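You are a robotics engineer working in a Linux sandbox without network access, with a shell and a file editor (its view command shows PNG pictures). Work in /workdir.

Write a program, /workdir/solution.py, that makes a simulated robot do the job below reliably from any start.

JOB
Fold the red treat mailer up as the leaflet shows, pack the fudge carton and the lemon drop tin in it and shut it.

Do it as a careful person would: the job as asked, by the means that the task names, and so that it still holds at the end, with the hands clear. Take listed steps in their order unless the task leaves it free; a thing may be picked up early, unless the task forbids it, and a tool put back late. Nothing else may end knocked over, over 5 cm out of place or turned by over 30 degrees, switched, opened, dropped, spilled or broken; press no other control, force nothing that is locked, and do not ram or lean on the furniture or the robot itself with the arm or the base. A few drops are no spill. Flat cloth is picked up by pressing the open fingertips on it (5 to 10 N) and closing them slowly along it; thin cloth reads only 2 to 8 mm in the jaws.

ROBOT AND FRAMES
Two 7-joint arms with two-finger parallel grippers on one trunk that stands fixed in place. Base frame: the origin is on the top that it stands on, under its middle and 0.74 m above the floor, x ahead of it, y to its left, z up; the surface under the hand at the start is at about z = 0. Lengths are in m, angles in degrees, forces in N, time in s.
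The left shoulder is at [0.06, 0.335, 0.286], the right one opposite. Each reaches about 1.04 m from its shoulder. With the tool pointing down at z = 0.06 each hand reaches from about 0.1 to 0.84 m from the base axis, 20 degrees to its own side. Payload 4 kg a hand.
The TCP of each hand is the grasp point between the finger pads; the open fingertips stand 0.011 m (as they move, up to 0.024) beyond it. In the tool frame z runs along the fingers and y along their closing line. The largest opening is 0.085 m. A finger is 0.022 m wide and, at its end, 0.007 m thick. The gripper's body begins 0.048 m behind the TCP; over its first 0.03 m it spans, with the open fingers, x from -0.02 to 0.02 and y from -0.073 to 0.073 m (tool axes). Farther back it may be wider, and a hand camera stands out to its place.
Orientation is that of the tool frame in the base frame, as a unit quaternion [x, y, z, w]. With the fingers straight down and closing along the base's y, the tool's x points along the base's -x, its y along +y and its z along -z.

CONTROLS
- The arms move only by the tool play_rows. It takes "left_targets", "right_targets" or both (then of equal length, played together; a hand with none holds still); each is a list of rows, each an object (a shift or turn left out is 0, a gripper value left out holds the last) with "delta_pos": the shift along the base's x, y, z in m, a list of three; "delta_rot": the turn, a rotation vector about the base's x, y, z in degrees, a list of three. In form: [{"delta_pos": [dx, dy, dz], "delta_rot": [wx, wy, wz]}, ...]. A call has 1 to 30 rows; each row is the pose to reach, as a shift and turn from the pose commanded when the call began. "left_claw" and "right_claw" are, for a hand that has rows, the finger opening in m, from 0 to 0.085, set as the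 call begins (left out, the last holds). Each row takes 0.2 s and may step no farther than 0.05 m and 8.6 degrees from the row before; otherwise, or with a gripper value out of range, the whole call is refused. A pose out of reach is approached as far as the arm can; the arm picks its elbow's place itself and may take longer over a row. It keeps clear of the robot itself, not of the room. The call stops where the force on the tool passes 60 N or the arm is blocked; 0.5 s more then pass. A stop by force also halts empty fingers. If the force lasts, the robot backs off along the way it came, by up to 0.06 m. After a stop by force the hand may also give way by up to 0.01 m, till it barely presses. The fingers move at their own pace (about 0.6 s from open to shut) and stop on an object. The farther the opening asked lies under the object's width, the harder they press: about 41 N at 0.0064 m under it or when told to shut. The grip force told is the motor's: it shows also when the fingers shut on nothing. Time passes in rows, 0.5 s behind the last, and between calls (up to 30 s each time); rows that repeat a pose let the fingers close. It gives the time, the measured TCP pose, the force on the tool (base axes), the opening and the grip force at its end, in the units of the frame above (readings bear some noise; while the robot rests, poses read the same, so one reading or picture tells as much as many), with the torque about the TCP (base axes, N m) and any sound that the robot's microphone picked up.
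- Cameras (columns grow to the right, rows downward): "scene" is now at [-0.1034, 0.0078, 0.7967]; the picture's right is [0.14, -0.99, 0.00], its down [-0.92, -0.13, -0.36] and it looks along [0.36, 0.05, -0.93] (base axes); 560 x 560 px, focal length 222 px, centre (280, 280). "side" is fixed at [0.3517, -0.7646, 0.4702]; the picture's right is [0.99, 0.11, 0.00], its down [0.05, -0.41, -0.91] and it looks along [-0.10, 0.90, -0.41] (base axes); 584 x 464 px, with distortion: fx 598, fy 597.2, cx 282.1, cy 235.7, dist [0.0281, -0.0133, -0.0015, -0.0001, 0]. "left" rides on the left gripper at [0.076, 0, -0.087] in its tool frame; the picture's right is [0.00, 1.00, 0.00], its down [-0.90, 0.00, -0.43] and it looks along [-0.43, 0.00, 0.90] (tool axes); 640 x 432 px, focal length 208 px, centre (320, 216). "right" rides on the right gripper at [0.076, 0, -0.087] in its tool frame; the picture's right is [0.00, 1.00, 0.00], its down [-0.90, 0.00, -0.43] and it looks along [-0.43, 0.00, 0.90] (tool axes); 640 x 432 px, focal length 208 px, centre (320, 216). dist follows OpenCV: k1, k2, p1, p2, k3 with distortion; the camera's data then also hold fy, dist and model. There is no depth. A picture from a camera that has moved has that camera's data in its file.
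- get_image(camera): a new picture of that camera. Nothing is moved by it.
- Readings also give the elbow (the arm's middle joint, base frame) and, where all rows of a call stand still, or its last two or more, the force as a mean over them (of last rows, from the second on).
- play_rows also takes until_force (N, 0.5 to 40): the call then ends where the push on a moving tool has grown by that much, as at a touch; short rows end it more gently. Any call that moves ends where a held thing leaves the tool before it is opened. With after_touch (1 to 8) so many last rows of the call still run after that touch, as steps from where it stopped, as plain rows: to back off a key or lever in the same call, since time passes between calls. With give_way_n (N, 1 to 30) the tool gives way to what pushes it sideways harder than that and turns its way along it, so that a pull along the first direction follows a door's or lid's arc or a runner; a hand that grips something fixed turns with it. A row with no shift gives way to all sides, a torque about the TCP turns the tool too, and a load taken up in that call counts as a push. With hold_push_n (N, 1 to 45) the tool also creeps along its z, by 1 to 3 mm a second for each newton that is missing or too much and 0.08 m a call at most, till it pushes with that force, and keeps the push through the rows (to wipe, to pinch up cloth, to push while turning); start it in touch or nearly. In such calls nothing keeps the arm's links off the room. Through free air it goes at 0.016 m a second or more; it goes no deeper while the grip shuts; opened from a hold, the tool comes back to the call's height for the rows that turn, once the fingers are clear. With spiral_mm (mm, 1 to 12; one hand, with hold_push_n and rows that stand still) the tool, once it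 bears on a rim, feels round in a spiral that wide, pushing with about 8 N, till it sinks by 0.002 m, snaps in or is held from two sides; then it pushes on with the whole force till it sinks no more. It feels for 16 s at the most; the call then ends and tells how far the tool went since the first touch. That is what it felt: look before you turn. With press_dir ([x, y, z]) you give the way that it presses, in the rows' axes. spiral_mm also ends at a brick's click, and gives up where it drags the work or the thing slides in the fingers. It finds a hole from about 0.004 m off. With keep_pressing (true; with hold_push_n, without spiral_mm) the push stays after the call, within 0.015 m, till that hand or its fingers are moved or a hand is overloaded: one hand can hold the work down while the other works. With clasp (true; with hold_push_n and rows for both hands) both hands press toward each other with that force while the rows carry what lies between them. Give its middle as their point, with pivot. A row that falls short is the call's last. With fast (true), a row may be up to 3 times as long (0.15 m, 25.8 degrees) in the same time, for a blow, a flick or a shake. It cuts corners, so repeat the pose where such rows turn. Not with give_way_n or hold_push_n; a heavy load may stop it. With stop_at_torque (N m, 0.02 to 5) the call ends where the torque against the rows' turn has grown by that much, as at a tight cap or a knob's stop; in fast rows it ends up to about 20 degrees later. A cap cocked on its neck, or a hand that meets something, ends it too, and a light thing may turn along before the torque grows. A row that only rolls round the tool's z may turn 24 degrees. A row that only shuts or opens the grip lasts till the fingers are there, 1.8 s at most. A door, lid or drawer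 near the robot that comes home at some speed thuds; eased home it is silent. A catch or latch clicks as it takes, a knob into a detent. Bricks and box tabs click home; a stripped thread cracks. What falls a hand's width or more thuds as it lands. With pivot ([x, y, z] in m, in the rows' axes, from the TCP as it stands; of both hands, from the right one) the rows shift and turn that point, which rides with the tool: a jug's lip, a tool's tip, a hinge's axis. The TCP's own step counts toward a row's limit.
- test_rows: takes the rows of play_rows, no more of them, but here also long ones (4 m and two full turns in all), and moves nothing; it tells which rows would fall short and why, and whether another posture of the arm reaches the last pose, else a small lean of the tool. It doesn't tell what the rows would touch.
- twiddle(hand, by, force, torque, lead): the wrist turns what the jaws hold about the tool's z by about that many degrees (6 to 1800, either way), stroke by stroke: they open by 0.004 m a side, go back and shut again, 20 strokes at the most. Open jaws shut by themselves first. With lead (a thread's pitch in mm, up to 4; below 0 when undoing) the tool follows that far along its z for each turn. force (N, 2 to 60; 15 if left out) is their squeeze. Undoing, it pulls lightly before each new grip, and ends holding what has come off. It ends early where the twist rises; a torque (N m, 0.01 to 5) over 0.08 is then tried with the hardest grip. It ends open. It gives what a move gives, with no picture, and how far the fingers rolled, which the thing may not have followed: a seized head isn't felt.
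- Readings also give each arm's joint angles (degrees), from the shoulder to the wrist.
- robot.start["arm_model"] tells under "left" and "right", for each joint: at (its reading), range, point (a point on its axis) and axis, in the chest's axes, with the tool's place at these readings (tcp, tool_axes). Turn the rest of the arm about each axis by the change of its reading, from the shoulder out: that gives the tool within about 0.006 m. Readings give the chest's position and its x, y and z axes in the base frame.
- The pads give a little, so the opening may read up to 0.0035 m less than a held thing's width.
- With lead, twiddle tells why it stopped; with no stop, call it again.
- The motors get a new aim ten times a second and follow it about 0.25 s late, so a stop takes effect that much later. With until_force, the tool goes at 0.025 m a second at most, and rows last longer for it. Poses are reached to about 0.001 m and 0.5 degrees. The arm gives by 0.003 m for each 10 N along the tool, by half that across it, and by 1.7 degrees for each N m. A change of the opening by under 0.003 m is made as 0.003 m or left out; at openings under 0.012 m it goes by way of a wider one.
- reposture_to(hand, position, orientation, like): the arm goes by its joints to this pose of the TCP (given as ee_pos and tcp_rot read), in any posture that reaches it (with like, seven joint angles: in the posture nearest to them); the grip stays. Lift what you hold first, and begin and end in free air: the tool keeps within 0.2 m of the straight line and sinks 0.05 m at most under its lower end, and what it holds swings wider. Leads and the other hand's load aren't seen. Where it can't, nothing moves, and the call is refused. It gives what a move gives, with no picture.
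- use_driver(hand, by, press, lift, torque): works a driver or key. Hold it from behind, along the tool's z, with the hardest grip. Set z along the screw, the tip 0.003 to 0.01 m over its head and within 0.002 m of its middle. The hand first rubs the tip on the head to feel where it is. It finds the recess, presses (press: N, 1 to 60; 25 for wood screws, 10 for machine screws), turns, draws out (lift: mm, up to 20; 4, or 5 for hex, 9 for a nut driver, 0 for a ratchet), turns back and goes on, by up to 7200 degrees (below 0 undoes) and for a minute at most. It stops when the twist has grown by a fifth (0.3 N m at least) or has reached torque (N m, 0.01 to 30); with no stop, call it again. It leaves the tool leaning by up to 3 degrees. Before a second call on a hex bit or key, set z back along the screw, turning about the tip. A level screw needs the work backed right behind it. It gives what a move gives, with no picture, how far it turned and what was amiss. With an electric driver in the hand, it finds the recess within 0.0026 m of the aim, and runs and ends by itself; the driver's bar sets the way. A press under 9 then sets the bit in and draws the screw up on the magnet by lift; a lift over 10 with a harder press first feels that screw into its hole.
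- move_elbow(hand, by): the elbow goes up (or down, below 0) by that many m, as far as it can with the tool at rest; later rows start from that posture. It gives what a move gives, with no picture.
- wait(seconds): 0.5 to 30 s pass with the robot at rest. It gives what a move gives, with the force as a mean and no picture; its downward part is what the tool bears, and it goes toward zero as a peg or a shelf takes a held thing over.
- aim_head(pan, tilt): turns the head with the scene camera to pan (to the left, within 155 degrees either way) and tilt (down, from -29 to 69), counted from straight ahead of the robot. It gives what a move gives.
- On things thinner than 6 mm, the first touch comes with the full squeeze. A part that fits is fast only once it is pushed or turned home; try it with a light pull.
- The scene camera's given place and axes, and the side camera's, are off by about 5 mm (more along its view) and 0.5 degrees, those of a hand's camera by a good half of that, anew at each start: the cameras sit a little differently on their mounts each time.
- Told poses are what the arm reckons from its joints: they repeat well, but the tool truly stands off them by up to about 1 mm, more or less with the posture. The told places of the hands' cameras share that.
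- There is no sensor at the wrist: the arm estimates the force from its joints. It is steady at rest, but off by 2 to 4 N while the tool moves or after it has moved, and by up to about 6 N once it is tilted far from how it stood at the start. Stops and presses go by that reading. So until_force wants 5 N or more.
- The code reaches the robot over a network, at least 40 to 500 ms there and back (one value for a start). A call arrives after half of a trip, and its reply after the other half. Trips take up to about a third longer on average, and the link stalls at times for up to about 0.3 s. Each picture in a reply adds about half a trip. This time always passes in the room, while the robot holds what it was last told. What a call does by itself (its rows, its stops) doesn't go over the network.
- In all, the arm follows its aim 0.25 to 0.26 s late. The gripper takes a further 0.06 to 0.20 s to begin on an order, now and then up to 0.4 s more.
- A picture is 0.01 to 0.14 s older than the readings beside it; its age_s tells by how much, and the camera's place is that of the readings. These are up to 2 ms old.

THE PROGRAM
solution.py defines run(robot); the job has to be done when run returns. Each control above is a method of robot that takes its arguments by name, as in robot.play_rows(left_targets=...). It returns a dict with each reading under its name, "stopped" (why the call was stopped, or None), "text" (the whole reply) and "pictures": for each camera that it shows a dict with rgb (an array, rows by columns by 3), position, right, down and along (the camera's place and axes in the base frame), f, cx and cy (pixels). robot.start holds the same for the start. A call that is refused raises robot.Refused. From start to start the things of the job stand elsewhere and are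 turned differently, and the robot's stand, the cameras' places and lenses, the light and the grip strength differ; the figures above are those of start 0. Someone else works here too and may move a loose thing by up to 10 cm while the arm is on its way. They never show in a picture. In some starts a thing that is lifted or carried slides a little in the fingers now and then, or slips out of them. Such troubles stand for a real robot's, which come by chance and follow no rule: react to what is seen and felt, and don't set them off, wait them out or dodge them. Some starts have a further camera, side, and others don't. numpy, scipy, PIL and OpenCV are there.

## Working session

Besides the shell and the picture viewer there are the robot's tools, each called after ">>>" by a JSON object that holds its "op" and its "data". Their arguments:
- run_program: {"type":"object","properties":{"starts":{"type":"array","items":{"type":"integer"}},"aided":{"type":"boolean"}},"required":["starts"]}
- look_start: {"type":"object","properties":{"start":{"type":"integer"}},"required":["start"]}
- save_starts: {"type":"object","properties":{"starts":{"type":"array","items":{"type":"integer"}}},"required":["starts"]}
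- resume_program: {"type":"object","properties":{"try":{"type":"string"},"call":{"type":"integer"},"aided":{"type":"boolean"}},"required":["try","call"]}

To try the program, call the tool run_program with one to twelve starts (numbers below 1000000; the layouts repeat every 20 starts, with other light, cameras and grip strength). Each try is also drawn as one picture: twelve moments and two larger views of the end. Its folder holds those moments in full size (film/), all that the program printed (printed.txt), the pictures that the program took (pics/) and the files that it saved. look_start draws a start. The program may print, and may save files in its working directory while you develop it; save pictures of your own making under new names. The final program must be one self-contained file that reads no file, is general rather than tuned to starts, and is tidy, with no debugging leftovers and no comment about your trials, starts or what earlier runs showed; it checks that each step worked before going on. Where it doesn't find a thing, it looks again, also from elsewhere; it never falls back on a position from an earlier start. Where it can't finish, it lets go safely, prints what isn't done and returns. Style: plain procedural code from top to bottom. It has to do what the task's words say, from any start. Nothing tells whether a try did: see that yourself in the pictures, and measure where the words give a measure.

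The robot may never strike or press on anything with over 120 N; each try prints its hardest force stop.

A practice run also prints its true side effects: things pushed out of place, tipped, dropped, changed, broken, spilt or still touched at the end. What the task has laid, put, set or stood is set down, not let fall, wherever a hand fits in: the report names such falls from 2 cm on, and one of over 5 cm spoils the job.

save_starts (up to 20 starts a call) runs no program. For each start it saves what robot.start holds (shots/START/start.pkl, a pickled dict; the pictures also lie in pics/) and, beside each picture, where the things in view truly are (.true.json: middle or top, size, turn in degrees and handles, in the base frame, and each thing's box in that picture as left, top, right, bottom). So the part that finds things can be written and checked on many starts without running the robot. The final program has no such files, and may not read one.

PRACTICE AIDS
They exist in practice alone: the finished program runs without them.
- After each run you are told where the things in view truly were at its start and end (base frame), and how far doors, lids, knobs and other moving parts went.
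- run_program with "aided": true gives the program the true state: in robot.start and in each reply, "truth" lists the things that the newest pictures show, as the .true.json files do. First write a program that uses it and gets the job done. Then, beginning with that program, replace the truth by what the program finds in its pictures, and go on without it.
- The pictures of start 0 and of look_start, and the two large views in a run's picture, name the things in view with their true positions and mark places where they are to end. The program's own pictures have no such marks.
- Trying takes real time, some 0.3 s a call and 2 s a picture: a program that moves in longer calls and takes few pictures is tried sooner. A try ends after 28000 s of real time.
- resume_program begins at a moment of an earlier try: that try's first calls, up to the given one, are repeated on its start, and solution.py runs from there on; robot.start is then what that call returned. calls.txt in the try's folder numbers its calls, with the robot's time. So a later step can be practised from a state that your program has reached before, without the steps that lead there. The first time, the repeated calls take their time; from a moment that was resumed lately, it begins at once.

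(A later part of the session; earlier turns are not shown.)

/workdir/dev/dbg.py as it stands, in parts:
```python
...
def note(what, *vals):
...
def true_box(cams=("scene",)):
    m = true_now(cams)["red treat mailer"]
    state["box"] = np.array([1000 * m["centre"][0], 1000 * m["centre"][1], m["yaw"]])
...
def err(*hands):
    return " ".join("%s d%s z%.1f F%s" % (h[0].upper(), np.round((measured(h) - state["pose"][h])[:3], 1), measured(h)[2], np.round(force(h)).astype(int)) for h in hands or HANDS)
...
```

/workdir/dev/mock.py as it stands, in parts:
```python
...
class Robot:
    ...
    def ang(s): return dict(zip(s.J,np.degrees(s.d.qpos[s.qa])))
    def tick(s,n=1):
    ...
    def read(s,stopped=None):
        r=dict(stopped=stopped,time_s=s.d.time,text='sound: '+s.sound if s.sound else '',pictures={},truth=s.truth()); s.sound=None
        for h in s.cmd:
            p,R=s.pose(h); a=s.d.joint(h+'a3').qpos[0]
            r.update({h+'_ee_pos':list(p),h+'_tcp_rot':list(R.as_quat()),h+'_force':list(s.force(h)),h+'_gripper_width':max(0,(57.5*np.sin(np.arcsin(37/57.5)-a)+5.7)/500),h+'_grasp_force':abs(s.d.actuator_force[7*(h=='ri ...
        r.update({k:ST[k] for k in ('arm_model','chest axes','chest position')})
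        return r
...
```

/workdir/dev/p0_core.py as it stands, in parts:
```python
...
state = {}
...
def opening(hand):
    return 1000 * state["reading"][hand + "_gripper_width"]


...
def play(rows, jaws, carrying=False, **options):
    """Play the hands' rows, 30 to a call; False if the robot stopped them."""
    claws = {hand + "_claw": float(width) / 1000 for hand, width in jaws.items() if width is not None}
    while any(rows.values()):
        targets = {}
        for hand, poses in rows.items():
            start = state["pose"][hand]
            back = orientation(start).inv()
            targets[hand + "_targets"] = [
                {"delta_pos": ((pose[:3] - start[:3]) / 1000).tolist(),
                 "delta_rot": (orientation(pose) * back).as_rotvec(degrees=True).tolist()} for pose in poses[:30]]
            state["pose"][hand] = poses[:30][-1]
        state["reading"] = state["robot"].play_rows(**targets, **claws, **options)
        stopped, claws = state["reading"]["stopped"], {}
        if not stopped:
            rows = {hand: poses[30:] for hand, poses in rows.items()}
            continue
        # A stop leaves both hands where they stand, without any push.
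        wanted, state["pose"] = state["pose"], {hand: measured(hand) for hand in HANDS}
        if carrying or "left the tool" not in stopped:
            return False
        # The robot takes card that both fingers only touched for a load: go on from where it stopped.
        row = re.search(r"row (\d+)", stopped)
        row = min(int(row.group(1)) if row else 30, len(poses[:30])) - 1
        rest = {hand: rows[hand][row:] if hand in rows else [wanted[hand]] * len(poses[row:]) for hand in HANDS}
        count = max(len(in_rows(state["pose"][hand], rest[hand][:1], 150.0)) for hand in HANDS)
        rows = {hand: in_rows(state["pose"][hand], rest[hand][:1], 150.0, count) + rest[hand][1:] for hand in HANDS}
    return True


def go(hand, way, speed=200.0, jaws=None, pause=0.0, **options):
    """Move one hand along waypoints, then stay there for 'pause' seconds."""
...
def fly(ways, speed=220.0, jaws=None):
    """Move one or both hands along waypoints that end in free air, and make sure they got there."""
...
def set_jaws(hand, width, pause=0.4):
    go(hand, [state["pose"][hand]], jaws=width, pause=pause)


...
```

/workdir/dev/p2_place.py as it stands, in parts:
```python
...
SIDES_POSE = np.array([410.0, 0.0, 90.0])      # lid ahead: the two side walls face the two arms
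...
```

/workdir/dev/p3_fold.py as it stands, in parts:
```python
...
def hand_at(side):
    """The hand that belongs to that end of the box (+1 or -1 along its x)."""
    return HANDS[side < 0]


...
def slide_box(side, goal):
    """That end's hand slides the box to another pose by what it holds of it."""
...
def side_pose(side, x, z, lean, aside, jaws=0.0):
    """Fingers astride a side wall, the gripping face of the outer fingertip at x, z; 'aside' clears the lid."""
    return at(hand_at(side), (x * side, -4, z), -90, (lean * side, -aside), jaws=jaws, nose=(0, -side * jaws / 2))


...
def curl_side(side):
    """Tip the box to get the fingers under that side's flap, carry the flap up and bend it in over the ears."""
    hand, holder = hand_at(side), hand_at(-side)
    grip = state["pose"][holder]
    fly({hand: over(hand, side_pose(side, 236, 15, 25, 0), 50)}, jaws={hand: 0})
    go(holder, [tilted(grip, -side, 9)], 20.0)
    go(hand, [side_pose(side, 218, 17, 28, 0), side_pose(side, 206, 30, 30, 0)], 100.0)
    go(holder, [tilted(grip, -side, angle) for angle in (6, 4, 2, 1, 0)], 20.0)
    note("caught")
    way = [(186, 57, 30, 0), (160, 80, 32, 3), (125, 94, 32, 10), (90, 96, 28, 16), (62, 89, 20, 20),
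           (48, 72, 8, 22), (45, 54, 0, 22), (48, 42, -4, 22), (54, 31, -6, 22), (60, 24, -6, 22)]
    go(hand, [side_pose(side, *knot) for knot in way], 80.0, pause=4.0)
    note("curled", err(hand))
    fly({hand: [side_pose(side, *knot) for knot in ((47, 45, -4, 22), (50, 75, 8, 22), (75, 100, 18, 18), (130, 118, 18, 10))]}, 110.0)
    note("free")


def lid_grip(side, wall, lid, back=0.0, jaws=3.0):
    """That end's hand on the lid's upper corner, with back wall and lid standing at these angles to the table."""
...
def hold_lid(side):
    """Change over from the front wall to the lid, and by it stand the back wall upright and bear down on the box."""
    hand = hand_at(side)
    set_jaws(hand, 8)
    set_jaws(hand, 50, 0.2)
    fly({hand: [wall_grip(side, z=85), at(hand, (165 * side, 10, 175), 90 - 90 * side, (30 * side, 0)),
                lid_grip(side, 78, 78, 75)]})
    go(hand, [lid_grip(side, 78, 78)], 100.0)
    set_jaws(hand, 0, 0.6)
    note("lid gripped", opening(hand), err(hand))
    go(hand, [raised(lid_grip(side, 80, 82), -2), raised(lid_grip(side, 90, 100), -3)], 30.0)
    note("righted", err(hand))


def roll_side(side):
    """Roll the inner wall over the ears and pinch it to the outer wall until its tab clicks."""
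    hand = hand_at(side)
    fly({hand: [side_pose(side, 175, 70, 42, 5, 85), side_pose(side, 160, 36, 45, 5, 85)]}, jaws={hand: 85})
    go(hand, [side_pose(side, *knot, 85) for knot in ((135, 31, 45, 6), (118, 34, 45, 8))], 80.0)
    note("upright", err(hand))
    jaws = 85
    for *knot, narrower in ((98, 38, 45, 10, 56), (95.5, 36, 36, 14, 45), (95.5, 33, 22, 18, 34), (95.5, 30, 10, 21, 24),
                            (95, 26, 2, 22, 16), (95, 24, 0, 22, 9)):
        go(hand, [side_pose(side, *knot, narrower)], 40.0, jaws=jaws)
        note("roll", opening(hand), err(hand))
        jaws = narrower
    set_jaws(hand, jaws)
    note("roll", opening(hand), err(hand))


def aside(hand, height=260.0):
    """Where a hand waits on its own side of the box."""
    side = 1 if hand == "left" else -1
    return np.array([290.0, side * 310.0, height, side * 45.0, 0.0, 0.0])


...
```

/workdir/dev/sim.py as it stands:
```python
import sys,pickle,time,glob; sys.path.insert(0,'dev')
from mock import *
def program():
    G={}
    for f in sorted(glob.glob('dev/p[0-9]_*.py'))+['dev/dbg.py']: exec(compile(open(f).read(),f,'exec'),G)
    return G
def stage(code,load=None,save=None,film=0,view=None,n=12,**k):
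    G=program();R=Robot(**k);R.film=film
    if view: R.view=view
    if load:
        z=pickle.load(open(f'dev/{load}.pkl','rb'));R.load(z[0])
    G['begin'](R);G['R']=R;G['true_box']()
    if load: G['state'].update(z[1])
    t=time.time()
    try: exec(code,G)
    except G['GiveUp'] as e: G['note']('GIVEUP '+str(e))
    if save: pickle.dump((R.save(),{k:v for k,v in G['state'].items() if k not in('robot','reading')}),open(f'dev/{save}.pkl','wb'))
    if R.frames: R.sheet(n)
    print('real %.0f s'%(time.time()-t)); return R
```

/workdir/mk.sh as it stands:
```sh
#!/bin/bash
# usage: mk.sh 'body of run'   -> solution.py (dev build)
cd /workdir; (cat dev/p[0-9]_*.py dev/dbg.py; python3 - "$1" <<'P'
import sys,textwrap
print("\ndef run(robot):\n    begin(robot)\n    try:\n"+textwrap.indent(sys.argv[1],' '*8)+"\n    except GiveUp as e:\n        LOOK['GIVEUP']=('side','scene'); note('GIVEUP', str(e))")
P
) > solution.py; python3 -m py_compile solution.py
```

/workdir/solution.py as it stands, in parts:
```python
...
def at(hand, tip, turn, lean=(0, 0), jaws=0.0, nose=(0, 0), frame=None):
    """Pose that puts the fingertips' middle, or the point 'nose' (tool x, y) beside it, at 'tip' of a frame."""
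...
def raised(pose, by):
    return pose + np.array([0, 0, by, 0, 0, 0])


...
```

View /workdir/v.png

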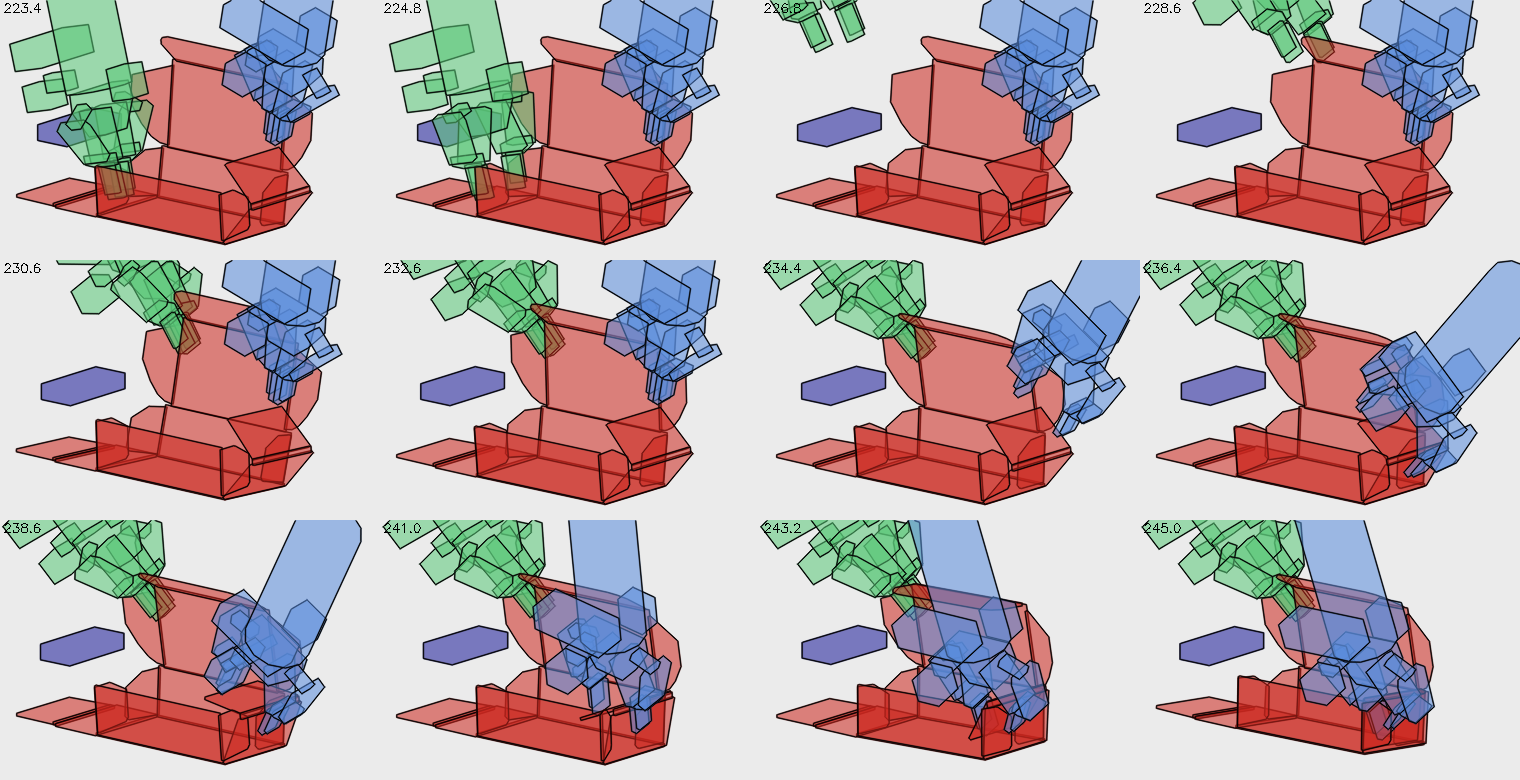

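```bash
cd /workdir && python3 - <<'E'
s=open('dev/p3_fold.py').read()
a=s.index('def roll_side'); b=s.index('def aside')
s=s[:a]+'''def roll_side(side):
    """Roll the inner wall over the ears and pinch it to the outer wall until its tab clicks."""
    hand, jaws = hand_at(side), 48
    fly({hand: [side_pose(side, 165, 85, 45, 6, jaws), side_pose(side, 150, 55, 50, 6, jaws)]}, jaws={hand: jaws})
    go(hand, [side_pose(side, *knot, jaws) for knot in ((128, 37, 50, 6), (112, 40, 50, 8), (98, 42, 48, 10),
                                                       (98, 39, 36, 13), (99, 35, 24, 17))], 70.0)
    note("upright", err(hand))
    for *knot, narrower in ((95.5, 33, 17, 19, 38), (95.5, 30, 10, 21, 28), (95.5, 27, 4, 22, 19), (95, 25, 0, 22, 9)):
        go(hand, [side_pose(side, *knot, narrower)], 40.0, jaws=jaws)
        note("roll", opening(hand), err(hand))
        jaws = narrower
    set_jaws(hand, jaws)
    note("roll", opening(hand), err(hand))


'''+s[b:]
open('dev/p3_fold.py','w').write(s)
E
cat > t.py <<'E'
import sys; sys.path.insert(0,'dev')
from sim import *
stage('''
ONLY[0]="^(bw|fw|lid|r|lbe|llw)";R.latch=False;ELB[0]=1;true_box();slide_box(-1,SIDES_POSE+(0,-10,0))
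curl_side(1);hold_lid(-1)''',load='ears',save='curled')
for less in (0,10):
  stage('''
ONLY[0]="^(bw|fw|lid|r|lbe|llw)";R.latch=False;ELB[0]=1
for j in ("rwt","riw"): R.m.qpos_spring[R.m.joint(j).qposadr[0]]-=np.radians(%d)
R.tick(20);roll_side(1)
'''%less,load='curled',film=2,view=(-90,0,1.3,(70,0,0)),n=16)
E
python3 t.py | cut -c1-300 
```

```text
 204 slid  | off -0.1 0.2 0.1 tilt 0 bw=82 fw=90 lbe=80 lid=3 llw=14 rbe=81 rfe=94 riw=2 rlw=14 rwt=-2 ||  E r65..65 q6>56
 212 caught  | off -0.3 0.3 0.2 tilt 0 bw=82 fw=90 lbe=80 lid=3 llw=14 rbe=81 rfe=94 riw=7 rlw=14 row=16 rwt=8 || Lwrist~WIDE:13 Lbka~riw:1 E l108..219 q6>57 r67..101 q6>56
 221 curled L d[ 0.1 -0.3  0.6] z46.7 F[ 0 -1  2] | off -0.1 0.3 0.2 tilt 0 bw=81 fw=90 lbe=80 lid=3 llw=14 rbe=89 rfe=92 riw=73 rlw=14 row=88 rwt=83 || Lwrist~WIDE:2 Lbka~riw:1 Lpada~riw:2 Lpadb~riw:2 Lbkb~riw:3 E l27..216 q6>60
 224 free  | off -0.1 0.2 0.1 tilt 0 bw=82 fw=90 lbe=80 lid=3 llw=14 rbe=81 rfe=92 riw=41 rlw=14 row=50 rwt=47 || Lbkb~riw:2 Lpadb~riw:2 E l31..155 q6>67
 232 lid gripped 2.5 R d[ 0. -0. -0.] z142.3 F[0 0 0] | off 0.1 -2.6 -0.3 tilt 2 bw=78 fw=84 lbe=80 lid=2 rbe=81 rfe=92 riw=41 rlw=14 row=50 rwt=47 || Rwrist~HOLE:23 Rq4~LIMIT:6 Rpadb~llw:5 Rpada~llw:6 E r67..267 q6>56
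 235 righted R d[-0.1 -1.1  1.9] z143.1 F[-1 -3  7] | off 1.4 -2.8 -0.2 tilt 0 bw=87 fw=84 lbe=80 lid=13 rbe=85 rfe=92 riw=41 rlw=7 row=48 rwt=47 || Rwrist~HOLE:12 Rpada~llw:6 Rpadb~llw:4 Rq4~LIMIT:4 E r173..188 q6>64
real 4 s
 240 upright L d[0.1 0.4 0.6] z63.7 F[0 1 2] | off 2.3 -3.5 -0.5 tilt 0 bw=87 fw=84 lbe=80 lid=13 rbe=89 rfe=92 riw=51 rlw=14 row=89 rwt=61 || Rpada~llw:6 Rpadb~llw:4 Lwrist~WIDE:24 Lpada~riw:1 Lpadb~row:8 Lb~CURL:10 E l131..253 q6>67 r65..65 q6>56
 241 roll 48.0 L d[0.1 0.4 0.6] z59.6 F[0 2 2] | off 2.4 -3.4 -0.5 tilt 0 bw=87 fw=84 lbe=80 lid=13 rbe=89 rfe=92 riw=57 rlw=14 row=87 rwt=65 || Lb~CURL:9 Rpada~llw:6 Rpadb~llw:4 Lpadb~row:3 Lpada~riw:1 E l108..108 q6>71
 242 roll 38.1 L d[0.1 0.3 0.8] z55.0 F[0 1 3] | off 2.3 -3.5 -0.5 tilt 0 bw=87 fw=84 lbe=80 lid=13 rbe=89 rfe=92 riw=64 rlw=14 row=88 rwt=76 || Lb~CURL:12 Rpada~llw:5 Rpadb~llw:4 Lpadb~row:10 Lpada~riw:2 E l86..86 q6>74
 243 roll 28.2 L d[0.2 0.3 0.8] z50.8 F[0 1 3] | off 2.2 -3.9 -0.9 tilt 0 bw=87 fw=84 lbe=80 lid=13 rbe=90 rfe=92 riw=74 rlw=14 row=90 rwt=83 || Lb~CURL:17 Rpada~llw:6 Rpadb~llw:4 Lpadb~row:11 Lpada~riw:3 E l68..68 q6>76
 244 roll 19.3 L d[0.1 0.8 1. ] z48.5 F[0 4 4] | off 1.9 -3.9 -1.0 tilt 0 bw=87 fw=84 lbe=80 lid=13 rbe=90 rfe=91 riw=82 rlw=14 row=90 rwt=91 || Lb~CURL:22 Rpada~llw:6 Rpadb~llw:3 Lpadb~row:8 Lpada~riw:3 Lback~tf:3 E l56..56 q6>77
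 246 roll 12.5 L d[-0.1  1.9  0.3] z47.8 F[0 9 1] | off 1.3 -3.7 -1.0 tilt 0 bw=88 fw=83 lbe=80 lid=12 rbe=90 rfe=90 riw=85 rlw=14 row=91 rwt=96 || Lb~CURL:26 Lback~tf:2 Rpada~llw:6 Rpadb~llw:3 Lpadb~row:18 Lpada~riw:17 E l56..56 q6>77
real 2 s
 240 upright L d[0.2 0.3 0.5] z63.7 F[1 1 2] | off 2.4 -3.6 -0.6 tilt 0 bw=87 fw=84 lbe=80 lid=13 rbe=89 rfe=92 riw=49 rlw=14 row=88 rwt=61 || Rpada~llw:6 Rpadb~llw:4 Lwrist~WIDE:24 Lpada~riw:1 Lpadb~row:7 Lb~CURL:4 La~CURL:8 E l131..253 q6>67 r65..65 q6>56
 241 roll 48.2 L d[0.2 0.5 0.4] z59.3 F[1 2 1] | off 2.8 -4.0 -0.7 tilt 0 bw=87 fw=84 lbe=80 lid=13 rbe=89 rfe=92 riw=52 rlw=14 row=84 rwt=62 || La~CURL:16 Rpada~llw:6 Rpadb~llw:4 Lpada~riw:2 Lpadb~row:2 E l108..108 q6>71
 242 roll 38.5 L d[0.1 0.5 0.7] z54.9 F[0 2 2] | off 3.0 -4.0 -0.7 tilt 0 bw=87 fw=84 lbe=80 lid=13 rbe=89 rfe=90 riw=57 rlw=14 row=84 rwt=63 || La~CURL:25 Rpada~llw:6 Rpadb~llw:4 Lpadb~row:10 Lpada~riw:4 E l86..86 q6>74
 243 roll 28.7 L d[-0.2  0.6  1.4] z51.4 F[-2  3  5] | off 3.0 -4.1 -0.7 tilt 0 bw=87 fw=84 lbe=80 lid=13 rbe=89 rfe=90 riw=59 rlw=14 row=85 rwt=65 || La~CURL:32 Rpada~llw:6 Rpadb~llw:4 Lpadb~row:10 Lpada~riw:4 E l68..68 q6>76
 244 roll 19.7 L d[0.1 1.2 2.1] z49.6 F[-1  6  7] | off 2.9 -4.4 -0.8 tilt 0 bw=87 fw=84 lbe=80 lid=13 rbe=89 rfe=89 riw=66 rlw=14 row=86 rwt=71 || La~CURL:35 Rpada~llw:6 Rpadb~llw:4 Lpadb~row:14 Lpada~riw:8 Lback~tf:4 E l56..56 q6>77
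 246 roll 12.2 L d[0.8 1.7 1.8] z49.3 F[3 8 6] | off 2.4 -5.0 -0.9 tilt 0 bw=86 fw=84 lbe=80 lid=14 rbe=89 rfe=89 riw=98 rlw=14 row=89 rwt=65 || La~CURL:37 Lback~tf:4 Rpada~llw:6 Rpadb~llw:4 Lpadb~row:13 Lpada~riw:18 E l56..56 q6>77
real 2 s
```

View /workdir/v.png

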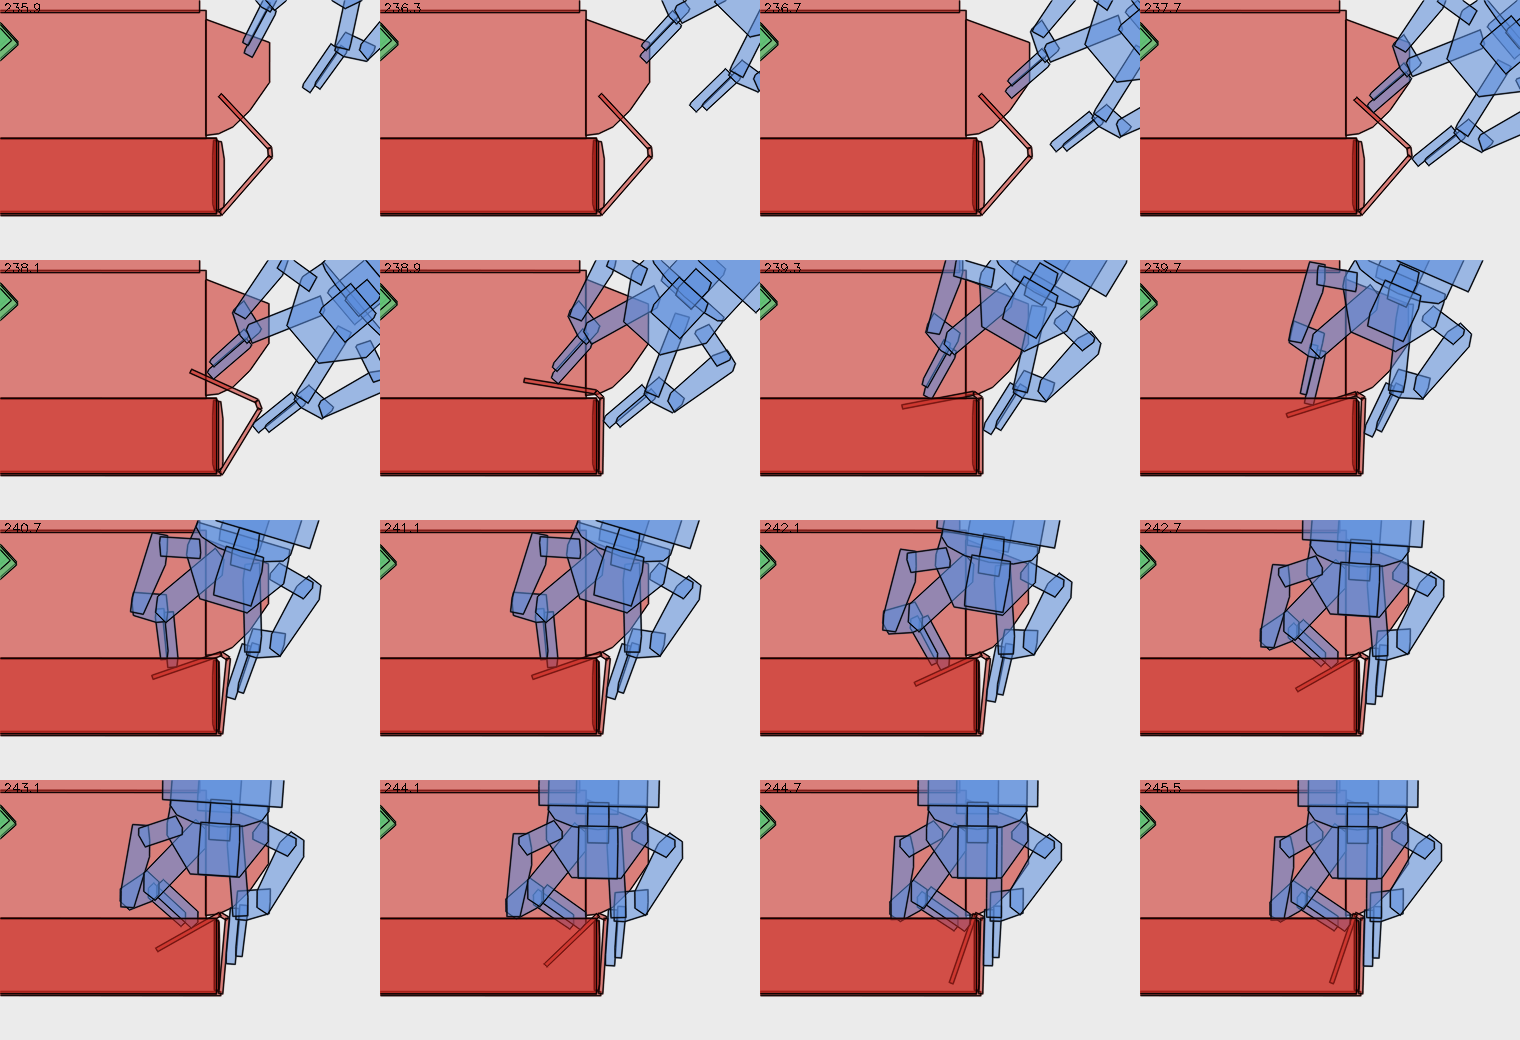

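```bash
cd /workdir && cat > t2.py <<'E'
import sys,io,contextlib; sys.path.insert(0,'dev')
from sim import *
def trial(K,less,dx):
  with contextlib.redirect_stdout(io.StringIO()):
    R=stage('''
R.latch=False;note=lambda *a:None
for j in ("rwt","riw"): R.m.qpos_spring[R.m.joint(j).qposadr[0]]-=np.radians(%d)
R.tick(20);true_box();state["box"][1]+=%f;R.touch.clear()
K=%r;side=1;hand="left";jaws=K[0][0][0]
fly({hand: [side_pose(side, 165, 85, 45, 6, jaws), side_pose(side, 150, 58, 48, 6, jaws)]}, jaws={hand: jaws},speed=400)
go(hand,[side_pose(side,*k,jaws) for k in K[0][1:]],70.)
for *knot,narrower in K[1:]:
    go(hand, [side_pose(side, *knot, narrower)], 40.0, jaws=jaws);jaws=narrower
set_jaws(hand,jaws)
'''%(less,dx,K),load='curled')
  a=R.ang();t=R.touch
  return "in%2d out%2d F%2d wt%3d tot%d"%(t.get(('left_a','CURL'),0),t.get(('left_b','CURL'),0),max(t.get(('left_padb','row'),0),t.get(('left_pada','riw'),0)),a['rwt'],a['rwt']+a['riw']+a['row'])
Ks=[[[(58,),(128,37,48,6),(112,39,48,8),(99,39,48,10)],(97,31,46,12,48),(97,27,40,14,38),(96.5,29,28,17,29),(96,30,14,20,20),(95.5,27,4,22,14),(95,25,0,22,9)],
[[(62,),(128,36,45,6),(112,37,45,8),(100,36,45,10)],(97,30,42,12,50),(97,28,32,14,39),(96.5,29,20,17,29),(96,28,8,20,19),(95,25,0,22,9)],
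[[(64,),(128,36,46,6),(112,36,46,8),(101,33,46,10)],(97,26,44,12,52),(97,24,36,14,41),(96.5,25,24,17,30),(96,26,10,20,19),(95,25,0,22,9)]]
for K in Ks:
  print(" | ".join(trial(K,l,d) for l,d in ((0,0),(12,0),(0,3),(12,3),(12,-3))))
E
python3 t2.py
```

```text
in 0 out12 F15 wt 90 tot270 | in 0 out 6 F10 wt 88 tot270 | in 0 out 6 F10 wt 92 tot270 | in 0 out 3 F11 wt 88 tot270 | in 0 out 7 F15 wt 90 tot270
in 0 out 7 F 8 wt 90 tot270 | in 0 out 4 F 8 wt 88 tot270 | in 0 out 3 F11 wt 90 tot269 | in 0 out 0 F12 wt 85 tot270 | in 4 out 6 F12 wt 89 tot270
in 0 out 7 F 9 wt 90 tot270 | in 0 out 4 F 8 wt 87 tot270 | in 0 out 0 F16 wt 83 tot270 | in 0 out 0 F15 wt 77 tot270 | in 0 out37 F45 wt 69 tot270
```

```bash
cd /workdir && cut -c1-150 runs/026_start13/printed.txt | head -14; grep -n "swing_up(\"right\"" runs/024_start13/solution.py; python3 - <<'E'
s=open('dev/p3_fold.py').read()
a=s.index('def roll_side'); b=s.index('def aside')
s=s[:a]+'''def roll_side(side):
    """Roll the inner wall over the ears and pinch it to the outer wall until its tab clicks."""
    hand, jaws = hand_at(side), 62
    fly({hand: [side_pose(side, 160, 85, 38, 6, jaws), side_pose(side, 148, 52, 42, 6, jaws)]}, jaws={hand: jaws})
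    go(hand, [side_pose(side, *knot, jaws) for knot in ((128, 36, 45, 6), (112, 37, 45, 8), (100, 36, 45, 10))], 70.0)
    note("upright", err(hand))
    for *knot, narrower in ((97, 30, 42, 12, 50), (97, 28, 32, 14, 39), (96.5, 29, 20, 17, 29), (96, 28, 8, 20, 19),
                            (95, 25, 0, 22, 9)):
        go(hand, [side_pose(side, *knot, narrower)], 40.0, jaws=jaws)
        note("roll", opening(hand), err(hand))
        jaws = narrower
    set_jaws(hand, jaws)
    note("pinch", opening(hand), err(hand))


def let_lid_go(side):
    hand = hand_at(side)
    go(hand, [lid_grip(side, 89, 90)], 30.0)
    set_jaws(hand, 40)
    fly({hand: [lid_grip(side, 89, 90, 70), at(hand, (170 * side, -10, 150), -90, (25 * side, 0))]})


'''+s[b:]
s=s.replace('''    set_jaws(hand, 50, 0.2)
''','''    set_jaws(hand, 70, 0.2)
''').replace("lid_grip(side, 78, 78, 75)]})","lid_grip(side, 77, 86, 75)]})").replace("[lid_grip(side, 78, 78)]","[lid_grip(side, 77, 86)]")
s=s.replace("[raised(lid_grip(side, 80, 82), -2), raised(lid_grip(side, 90, 100), -3)]","[raised(lid_grip(side, 80, 89), -1), raised(lid_grip(side, 90, 100), -3)]")
s=s.replace("(48, 42, -4, 22), (54, 31, -6, 22), (60, 24, -6, 22)]","(48, 42, 0, 22), (54, 31, 0, 22), (60, 26, 0, 22)]").replace("((47, 45, -4, 22), (50, 75","((47, 45, 0, 22), (50, 75")
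open('dev/p3_fold.py','w').write(s)
E
cat > t.py <<'E'
import sys; sys.path.insert(0,'dev')
from sim import *
stage('''
ONLY[0]="^(bw|fw|lid|r|lbe|llw)";ELB[0]=1;true_box()
R.m.qpos_spring[R.m.joint("bw").qposadr[0]]-=np.radians(4)
curl_side(1);hold_lid(-1);roll_side(1);R.frames.clear();ONLY[0]="^(bw|fw|l)";set_jaws("left",0);let_lid_go(-1);slide_box(1,SIDES_POSE+(0,20,0));curl_side(-1);roll_side(-1)''',load='ears',save='sides',film=3,view=(-110,15,0.8,(0,0,0)),n=16)
E
python3 t.py | cut -c1-300 | grep -v " roll " 
```

```text
  45 h 137 1 R d[-0.  -0.5  0.7] z52.6 F[ 0 -8  2] | off 0.0 0.0 0.0 tilt 0 fw=135 lfe=-2 rfe=-2 | elb L[ 2 56] R[-40  62] q7 -54 -76
  47 set  | off 0.0 0.0 0.0 tilt 0 fw=72 | elb L[ 2 56] R[-45  62] q7 -54 -70
  65 h 137 15 R d[-0.   1.1  0.8] z52.7 F[ 3 -6  6] | off 0.0 0.0 0.0 tilt 0 fw=137 lfe=-4 rfe=-4 | elb L[ 2 56] R[-40  62] q7 -54 -75
  67 set  | off 0.0 0.0 0.0 tilt 0 fw=81 | elb L[ 2 56] R[-44  63] q7 -54 -69
  73 h 144 4 R d[-0.4 -0.   1.6] z49.1 F[ 0 -9  8] | off 0.0 0.0 0.0 tilt 0 fw=142 lfe=-15 rfe=-15 | elb L[ 2 56] R[-40  61] q7 -54 -74
  75 set  | off 0.0 0.0 0.0 tilt 0 fw=84 | elb L[ 2 56] R[-45  63] q7 -54 -72
  81 h 150 4 R d[-0.5 -0.5  3.2] z46.7 F[ 0 -9  9] | off 0.0 0.0 0.0 tilt 0 fw=146 lfe=-26 rfe=-26 | elb L[ 2 56] R[-40  61] q7 -54 -77
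  83 set  | off 0.0 0.0 0.0 tilt 0 fw=86 lfe=-10 rfe=-10 | elb L[ 2 56] R[-45  62] q7 -54 -71
  89 h 156 4 R d[-0.6 -2.5  7. ] z46.2 F[ -1 -15  20] | off 0.0 0.0 0.0 tilt 0 fw=146 lfe=-28 rfe=-28 | elb L[ 2 56] R[-40  61] q7 -53 -76
  91 set  | off 0.0 0.0 0.0 tilt 0 fw=87 lfe=-12 rfe=-12 | elb L[ 2 56] R[-45  62] q7 -54 -69
332:    back = swing_up("right", hinge, -90, 58, -90, 137, 5.0)
 211 caught  | off -0.3 0.3 0.2 tilt 0 bw=78 fw=90 lbe=80 lid=3 llw=14 rbe=81 rfe=94 riw=7 rlw=14 row=17 rwt=8 || Lbka~riw:1 E l108..205 q6>56 r75..111 q6>56
 220 curled L d[ 0.1 -0.3  0.6] z48.9 F[ 0 -2  2] | off -0.0 0.3 0.3 tilt 0 bw=77 fw=90 lbe=80 lid=3 llw=14 rbe=89 rfe=92 riw=83 rlw=14 row=88 rwt=73 || Lbka~riw:1 Lpada~riw:1 Lpadb~riw:2 Lbkb~riw:3 E l37..202 q6>59
 223 free  | off -0.0 0.3 0.1 tilt 0 bw=78 fw=90 lbe=80 lid=3 llw=14 rbe=81 rfe=92 riw=47 rlw=14 row=50 rwt=41 || Lbkb~riw:2 Lpadb~riw:2 E l38..146 q6>67
 231 lid gripped 2.5 R d[0.  0.  0.1] z143.9 F[0 0 0] | off 0.7 2.8 -0.1 tilt 0 bw=80 fw=84 lbe=80 lid=6 rbe=81 rfe=92 riw=47 rlw=14 row=49 rwt=41 || Rwrist~WIDE:17 Rpada~llw:5 Rpadb~llw:5 E r75..250 q6>56
 233 righted R d[-0.6 -0.8  2.1] z143.2 F[-3 -2  8] | off 1.1 1.1 0.2 tilt 0 bw=89 fw=84 lbe=80 lid=11 rbe=87 rfe=92 riw=47 rlw=-3 row=48 rwt=40 || Rpada~llw:6 Rpadb~llw:4 E r183..196 q6>68
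 237 upright L d[0.3 0.7 0.1] z70.7 F[1 3 0] | off 2.4 -0.7 -0.1 tilt 0 bw=89 fw=84 lbe=80 lid=12 rbe=89 rfe=92 riw=47 rlw=6 row=84 rwt=40 || Rpada~llw:6 Rpadb~llw:4 Lpada~riw:1 Lpadb~row:4 Lb~CURL:7 E l166..206 q6>66
 244 pinch 10.5 L d[0.3 1.7 0.7] z48.2 F[1 8 2] | off 2.5 -1.2 -0.2 tilt 0 bw=89 fw=85 lbe=80 lid=12 rbe=90 rfe=90 riw=94 rlw=17 row=90 rwt=86 || Lback~tf:2 Rpada~llw:5 Rpadb~llw:4 Lpadb~row:8 Lpada~riw:7 E l49..49 q6>78
 254 slid  | off -0.2 -0.8 -0.1 tilt 0 bw=84 fw=84 lbe=80 lfe=93 lid=3 llw=15 || Lback~tf:1 Rpada~llw:6 Rpadb~llw:4 Lpadb~row:15 Lpada~riw:29 Rwrist~WIDE:14 E l49..66 q6>76 r186..243 q6>61
 260 caught  | off -0.3 -0.3 -0.1 tilt 0 bw=83 fw=83 lbe=79 lfe=93 lid=3 liw=9 llw=15 low=14 lwt=10 || Rwrist~WIDE:3 Lpadb~row:15 Lpada~riw:38 Rbkb~liw:2 E l67..99 q6>73 r235..243 q6>51
 270 curled R d[0.  0.4 0.3] z48.6 F[0 2 1] | off -1.0 0.1 -0.2 tilt 0 bw=84 fw=84 lbe=89 lfe=89 lid=3 liw=77 llw=15 low=88 lwt=78 || Lpadb~row:16 Lpada~riw:28 Rbkb~liw:1 Rpadb~liw:2 Rpada~liw:3 Rbka~liw:3 E r58..239 q6>54
 272 free  | off -0.3 -0.1 -0.1 tilt 0 bw=83 fw=84 lbe=81 lfe=88 lid=2 liw=42 llw=15 low=48 lwt=43 || Lpadb~row:15 Lpada~riw:29 Rbka~liw:2 Rpada~liw:2 E r59..176 q6>64
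 276 upright R d[ 0.  -0.7  0.3] z70.9 F[ 0 -2  1] | off 0.5 0.0 -0.1 tilt 0 bw=84 fw=84 lbe=88 lfe=88 lid=2 liw=42 llw=15 low=81 lwt=44 || Lpadb~row:14 Lpada~riw:26 Rpadb~liw:1 Rpada~low:3 E r196..240 q6>62
 283 pinch 10.3 R d[ 0.2 -0.   0.2] z47.7 F[1 0 0] | off 0.1 1.1 -0.4 tilt 0 bw=84 fw=84 lbe=89 lfe=90 lid=3 liw=91 llw=15 low=89 lwt=90 || Lpadb~row:12 Lpada~riw:13 Rpadb~liw:10 Rpada~low:5 E r69..69 q6>75
real 12 s
```

View /workdir/v.png

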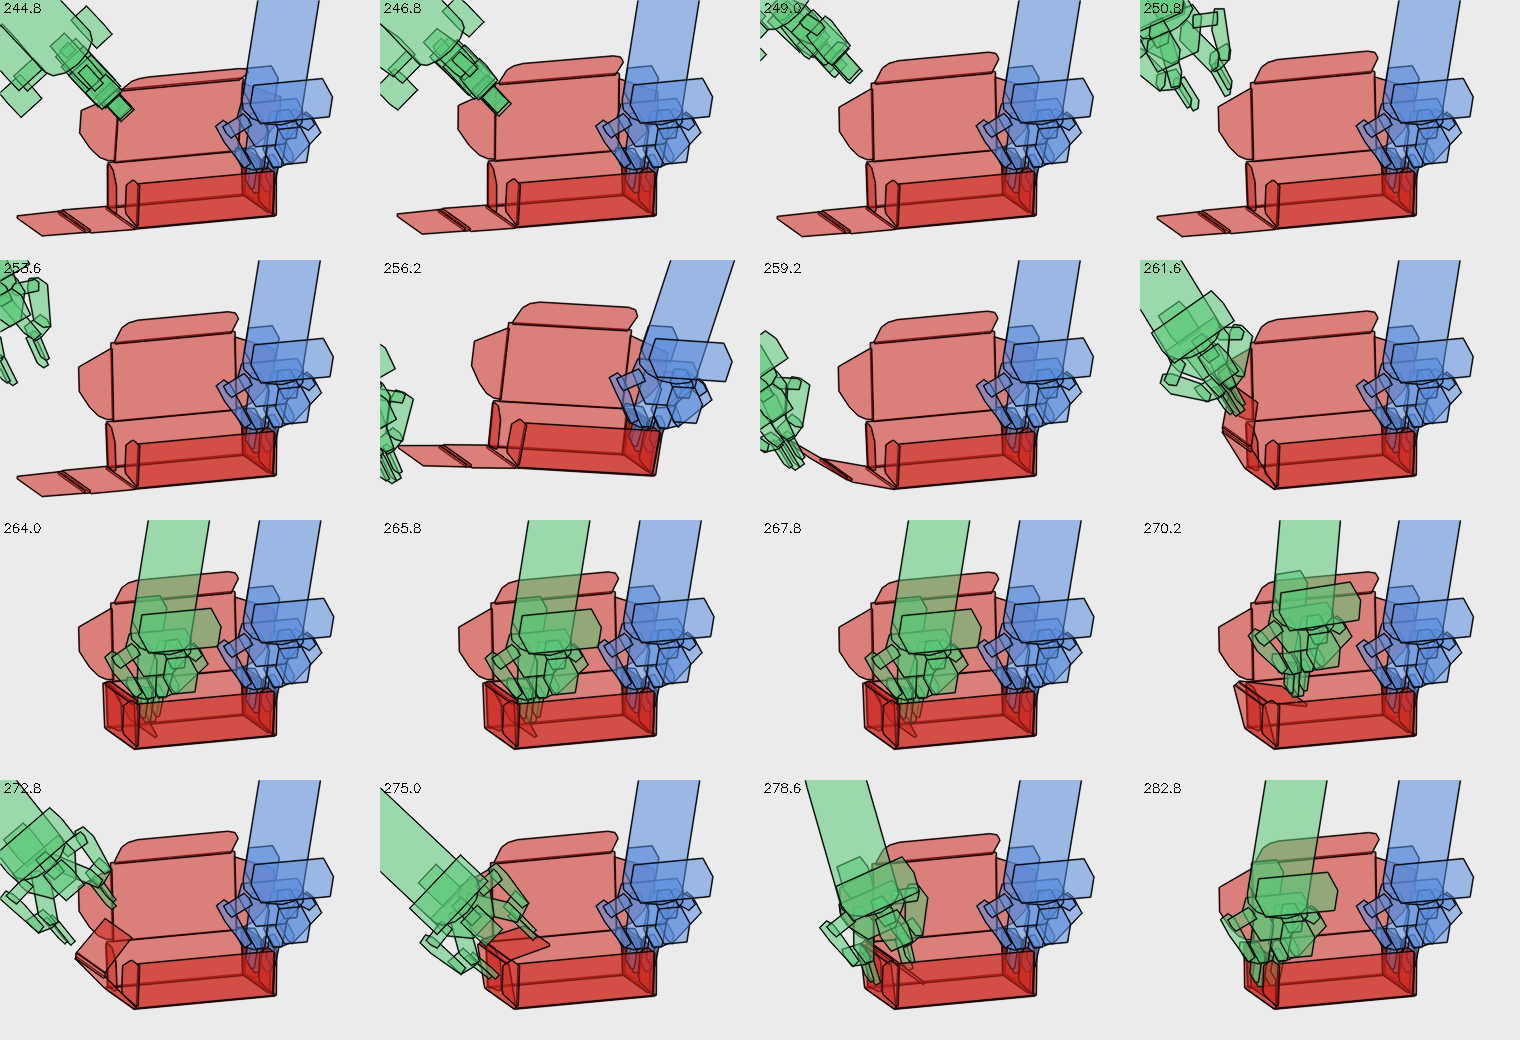

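```bash
cd /workdir && sed -n 100,104p runs/039_start13/calls.txt; grep -n "219\.\|218\." runs/039_start13/calls.txt; python3 - <<'E'
s=open('dev/p0_core.py').read()
s=s.replace('''        stopped, claws = state["reading"]["stopped"], {}
''','''        stopped, claws = state["reading"]["stopped"], {}
        state["clicks"] = state.get("clicks", 0) + ("click" in state["reading"]["text"])
''')
open('dev/p0_core.py','w').write(s)
E
./mk.sh '
ONLY[0]="^(bw|fw|lid|r)"
for k in ("curled","righted","upright","roll","pinch","jaws","down"): LOOK[k]=("side","left")
LOOK["roll"]=LOOK["curled"]=("left",)
state["box"]=np.array([410.,-29,90])
curl_side(1);hold_lid(-1);roll_side(1)
if not state["clicks"]: set_jaws("left",6,0.6); note("jaws",opening("left"),err("left"))
if not state["clicks"]: go("left",[raised(state["pose"]["left"],-8)],15.0,pause=0.4);note("down",opening("left"),err("left"))
if not state["clicks"]: set_jaws("left",0,0.6); note("jaws",opening("left"),err("left"))
'
```

```text
100 212.3 s play_rows
101 217.2 s play_rows
102 219.0 s play_rows
103 219.1 s get_image
104 222.6 s play_rows
102:102 219.0 s play_rows
103:103 219.1 s get_image
```

>>> {"op": "resume_program", "data": {"try": "039_start13", "call": 102, "aided": true}}

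```text
start 13: the program ran to its end; ended at 264 s after 42 calls; force stops 0; side effects: treat box right front ear is still touched; treat box lid is still touched; treat box left dust is still touched; treat box right back ear is still touched; picture: runs/040_start13/film.png
truly, at the start (base frame, m): red treat mailer middle [0.36, -0.087, 0.002], turned -29.0 degrees; fudge carton middle [0.44, -0.376, 0.009], turned -93.0 degrees; red treat mailer inside top [0.362, -0.084, 0.003], turned -29.0 degrees; lemon drop tin middle [0.256, -0.338, 0.009], turned -63.0 degrees; red treat mailer back wall middle [0.399, -0.017, 0.002], turned to -0.0 degrees (shut 90.0, open 0.0); red treat mailer front wall middle [0.321, -0.157, 0.002], turned to 0.0 degrees (shut 90.0, open 0.0); red treat mailer left back ear middle [0.3, 0.037, 0.002], turned to 0.0 degrees (shut 90.0, open 0.0); red treat mailer left outer wall middle [0.253, -0.027, 0.002], turned to -0.0 degrees (shut 90.0, open 0.0); red treat mailer right back ear middle [0.497, -0.073, 0.002], turned to 0.0 degrees (shut 90.0, open 0.0); red treat mailer lid middle [0.438, 0.052, 0.002], turned to -0.0 degrees (shut 90.0, open 0.0); red treat mailer right outer wall middle [0.467, -0.147, 0.002], turned to -0.0 degrees (shut 90.0, open 0.0); red treat mailer left wall top middle [0.225, -0.011, 0.002], turned to -0.0 degrees (shut 90.0, open 0.0); red treat mailer left front ear middle [0.223, -0.101, 0.002], turned to -0.0 degrees (shut 90.0, open 0.0); red treat mailer left lid wing middle [0.348, 0.103, 0.002], turned to 0.0 degrees (shut 90.0, open 0.0); red treat mailer right front ear middle [0.419, -0.211, 0.002], turned to -0.0 degrees (shut 90.0, open 0.0); red treat mailer right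 wall top middle [0.495, -0.163, 0.002], turned to -0.0 degrees (shut 90.0, open 0.0)
truly, at the end (base frame, m): red treat mailer middle [0.407, -0.026, 0.002], turned 90.0 degrees; fudge carton middle [0.44, -0.376, 0.009], turned -93.0 degrees; red treat mailer inside top [0.403, -0.026, 0.003], turned 90.0 degrees; lemon drop tin middle [0.256, -0.338, 0.009], turned -63.0 degrees; red treat mailer right front ear middle [0.443, 0.063, 0.034], turned to 90.8 degrees (shut 90.0, open 0.0); red treat mailer left lid wing middle [0.367, -0.13, 0.109], turned to 0.1 degrees (shut 90.0, open 0.0); red treat mailer right back ear middle [0.379, 0.066, 0.028], turned to 82.5 degrees (shut 90.0, open 0.0); red treat mailer right outer wall middle [0.407, 0.096, 0.002], turned to -0.1 degrees (shut 90.0, open 0.0); red treat mailer right wall top middle [0.407, 0.128, 0.002], turned to -0.3 degrees (shut 90.0, open 0.0); red treat mailer right lid wing middle [0.368, 0.077, 0.109], turned to 0.7 degrees (shut 90.0, open 0.0); red treat mailer lid middle [0.367, -0.026, 0.109], turned to 7.5 degrees (shut 90.0, open 0.0); red treat mailer tuck flap middle [0.395, -0.027, 0.175], turned to 36.1 degrees (shut 90.0, open 0.0); red treat mailer front wall middle [0.465, -0.027, 0.03], turned to 76.7 degrees (shut 90.0, open 0.0); red treat mailer right inner wall middle [0.407, 0.16, 0.002], turned to 0.3 degrees (shut 90.0, open 0.0); red treat mailer back wall middle [0.357, -0.026, 0.031], turned to 92.7 degrees (shut 90.0, open 0.0); red treat mailer left back ear middle [0.379, -0.121, 0.028], turned to 78.0 degrees (shut 90.0, open 0.0)
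truly, parts that move: red treat mailer back wall turns from 90 (shut) to 0 (open) degrees: -0 at the start, -0 to 92.8 on the way, 92.7 at the end; red treat mailer front wall turns from 90 (shut) to 0 (open) degrees: 0 at the start, 0 to 90.2 on the way, 76.7 at the end; red treat mailer left back ear turns from 90 (shut) to 0 (open) degrees: 0 at the start, -0.6 to 144.5 on the way, 78 at the end; red treat mailer left outer wall turns from 90 (shut) to 0 (open) degrees: -0 at the start, -0 to 1.3 on the way, 0 at the end; red treat mailer right back ear turns from 90 (shut) to 0 (open) degrees: 0 at the start, -0.6 to 148.5 on the way, 82.5 at the end; red treat mailer lid turns from 90 (shut) to 0 (open) degrees: -0 at the start, -0 to 7.6 on the way, 7.5 at the end; red treat mailer right outer wall turns from 90 (shut) to 0 (open) degrees: -0 at the start, -0.1 to 1 on the way, -0.1 at the end; red treat mailer left wall top turns from 90 (shut) to 0 (open) degrees: -0 at the start, -0 to 0.1 on the way, 0.1 at the end
 226 caught 
 235 curled L d[0.  0.5 0.1] z48.4 F[0 0 0] | off 1.0 -1.0 0.0 tilt 0 bw=73 fw=90 rbe=80 rfe=88
 238 free 
 246 lid gripped 2.7 R d[ 0.1  0.5 -0.4] z143.4 F[ 2 -2  3]
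 249 righted R d[-0.7  0.7  1.6] z142.8 F[ 1 -3  9] | off 3.0 4.0 0.0 tilt 0 bw=93 lid=8 rbe=80 rfe=88
 252 upright L d[-0.6  0.5 -0.2] z70.4 F[0 2 0] | off 3.0 3.0 0.0 tilt 0 bw=93 fw=77 lid=8 rbe=80 rfe=88
 253 roll 61.9 L d[0.1 1.1 0.2] z62.0 F[0 2 0] | off 3.0 3.0 0.0 tilt 0 bw=93 fw=77 lid=8 rbe=80 rfe=88
 254 roll 50.2 L d[0.1 0.5 0.3] z57.1 F[0 1 0] | off 3.0 3.0 0.0 tilt 0 bw=93 fw=77 lid=8 rbe=82 rfe=88
 255 roll 39.1 L d[-0.2  1.2 -0.1] z55.0 F[2 1 1] | off 3.0 3.0 0.0 tilt 0 bw=93 fw=77 lid=8 rbe=82 rfe=88
 256 roll 29.3 L d[-0.1  0.1 -0.5] z51.3 F[1 0 0] | off 3.0 3.0 0.0 tilt 0 bw=93 fw=77 lid=8 rbe=82 rfe=88
 257 roll 19.4 L d[-0.1  0.6  0.5] z48.0 F[ 0  0 -2] | off 3.0 3.0 0.0 tilt 0 bw=93 fw=77 lid=8 rbe=82 rfe=88
 258 pinch 8.0 L d[-0.1  0.6  0.4] z47.9 F[ 0  0 -1] | off 3.0 3.0 0.0 tilt 0 bw=93 fw=77 lid=8 rbe=82 rfe=89
 260 jaws 6.5 L d[-0.1  0.6  0.4] z47.9 F[ 0  0 -1] | off 3.0 3.0 0.0 tilt 0 bw=93 fw=77 lid=8 rbe=82 rfe=91
 262 down 6.5 L d[ 0.   0.5 -0.4] z39.1 F[ 1  0 -1] | off 3.0 3.0 0.0 tilt 0 bw=93 fw=77 lid=8 rbe=82 rfe=91
 264 jaws 3.0 L d[ 0.5  1.6 -0. ] z39.5 F[ 1  4 -1] | off 3.0 3.0 0.0 tilt 0 bw=93 fw=77 lid=8 rbe=82 rfe=91
```

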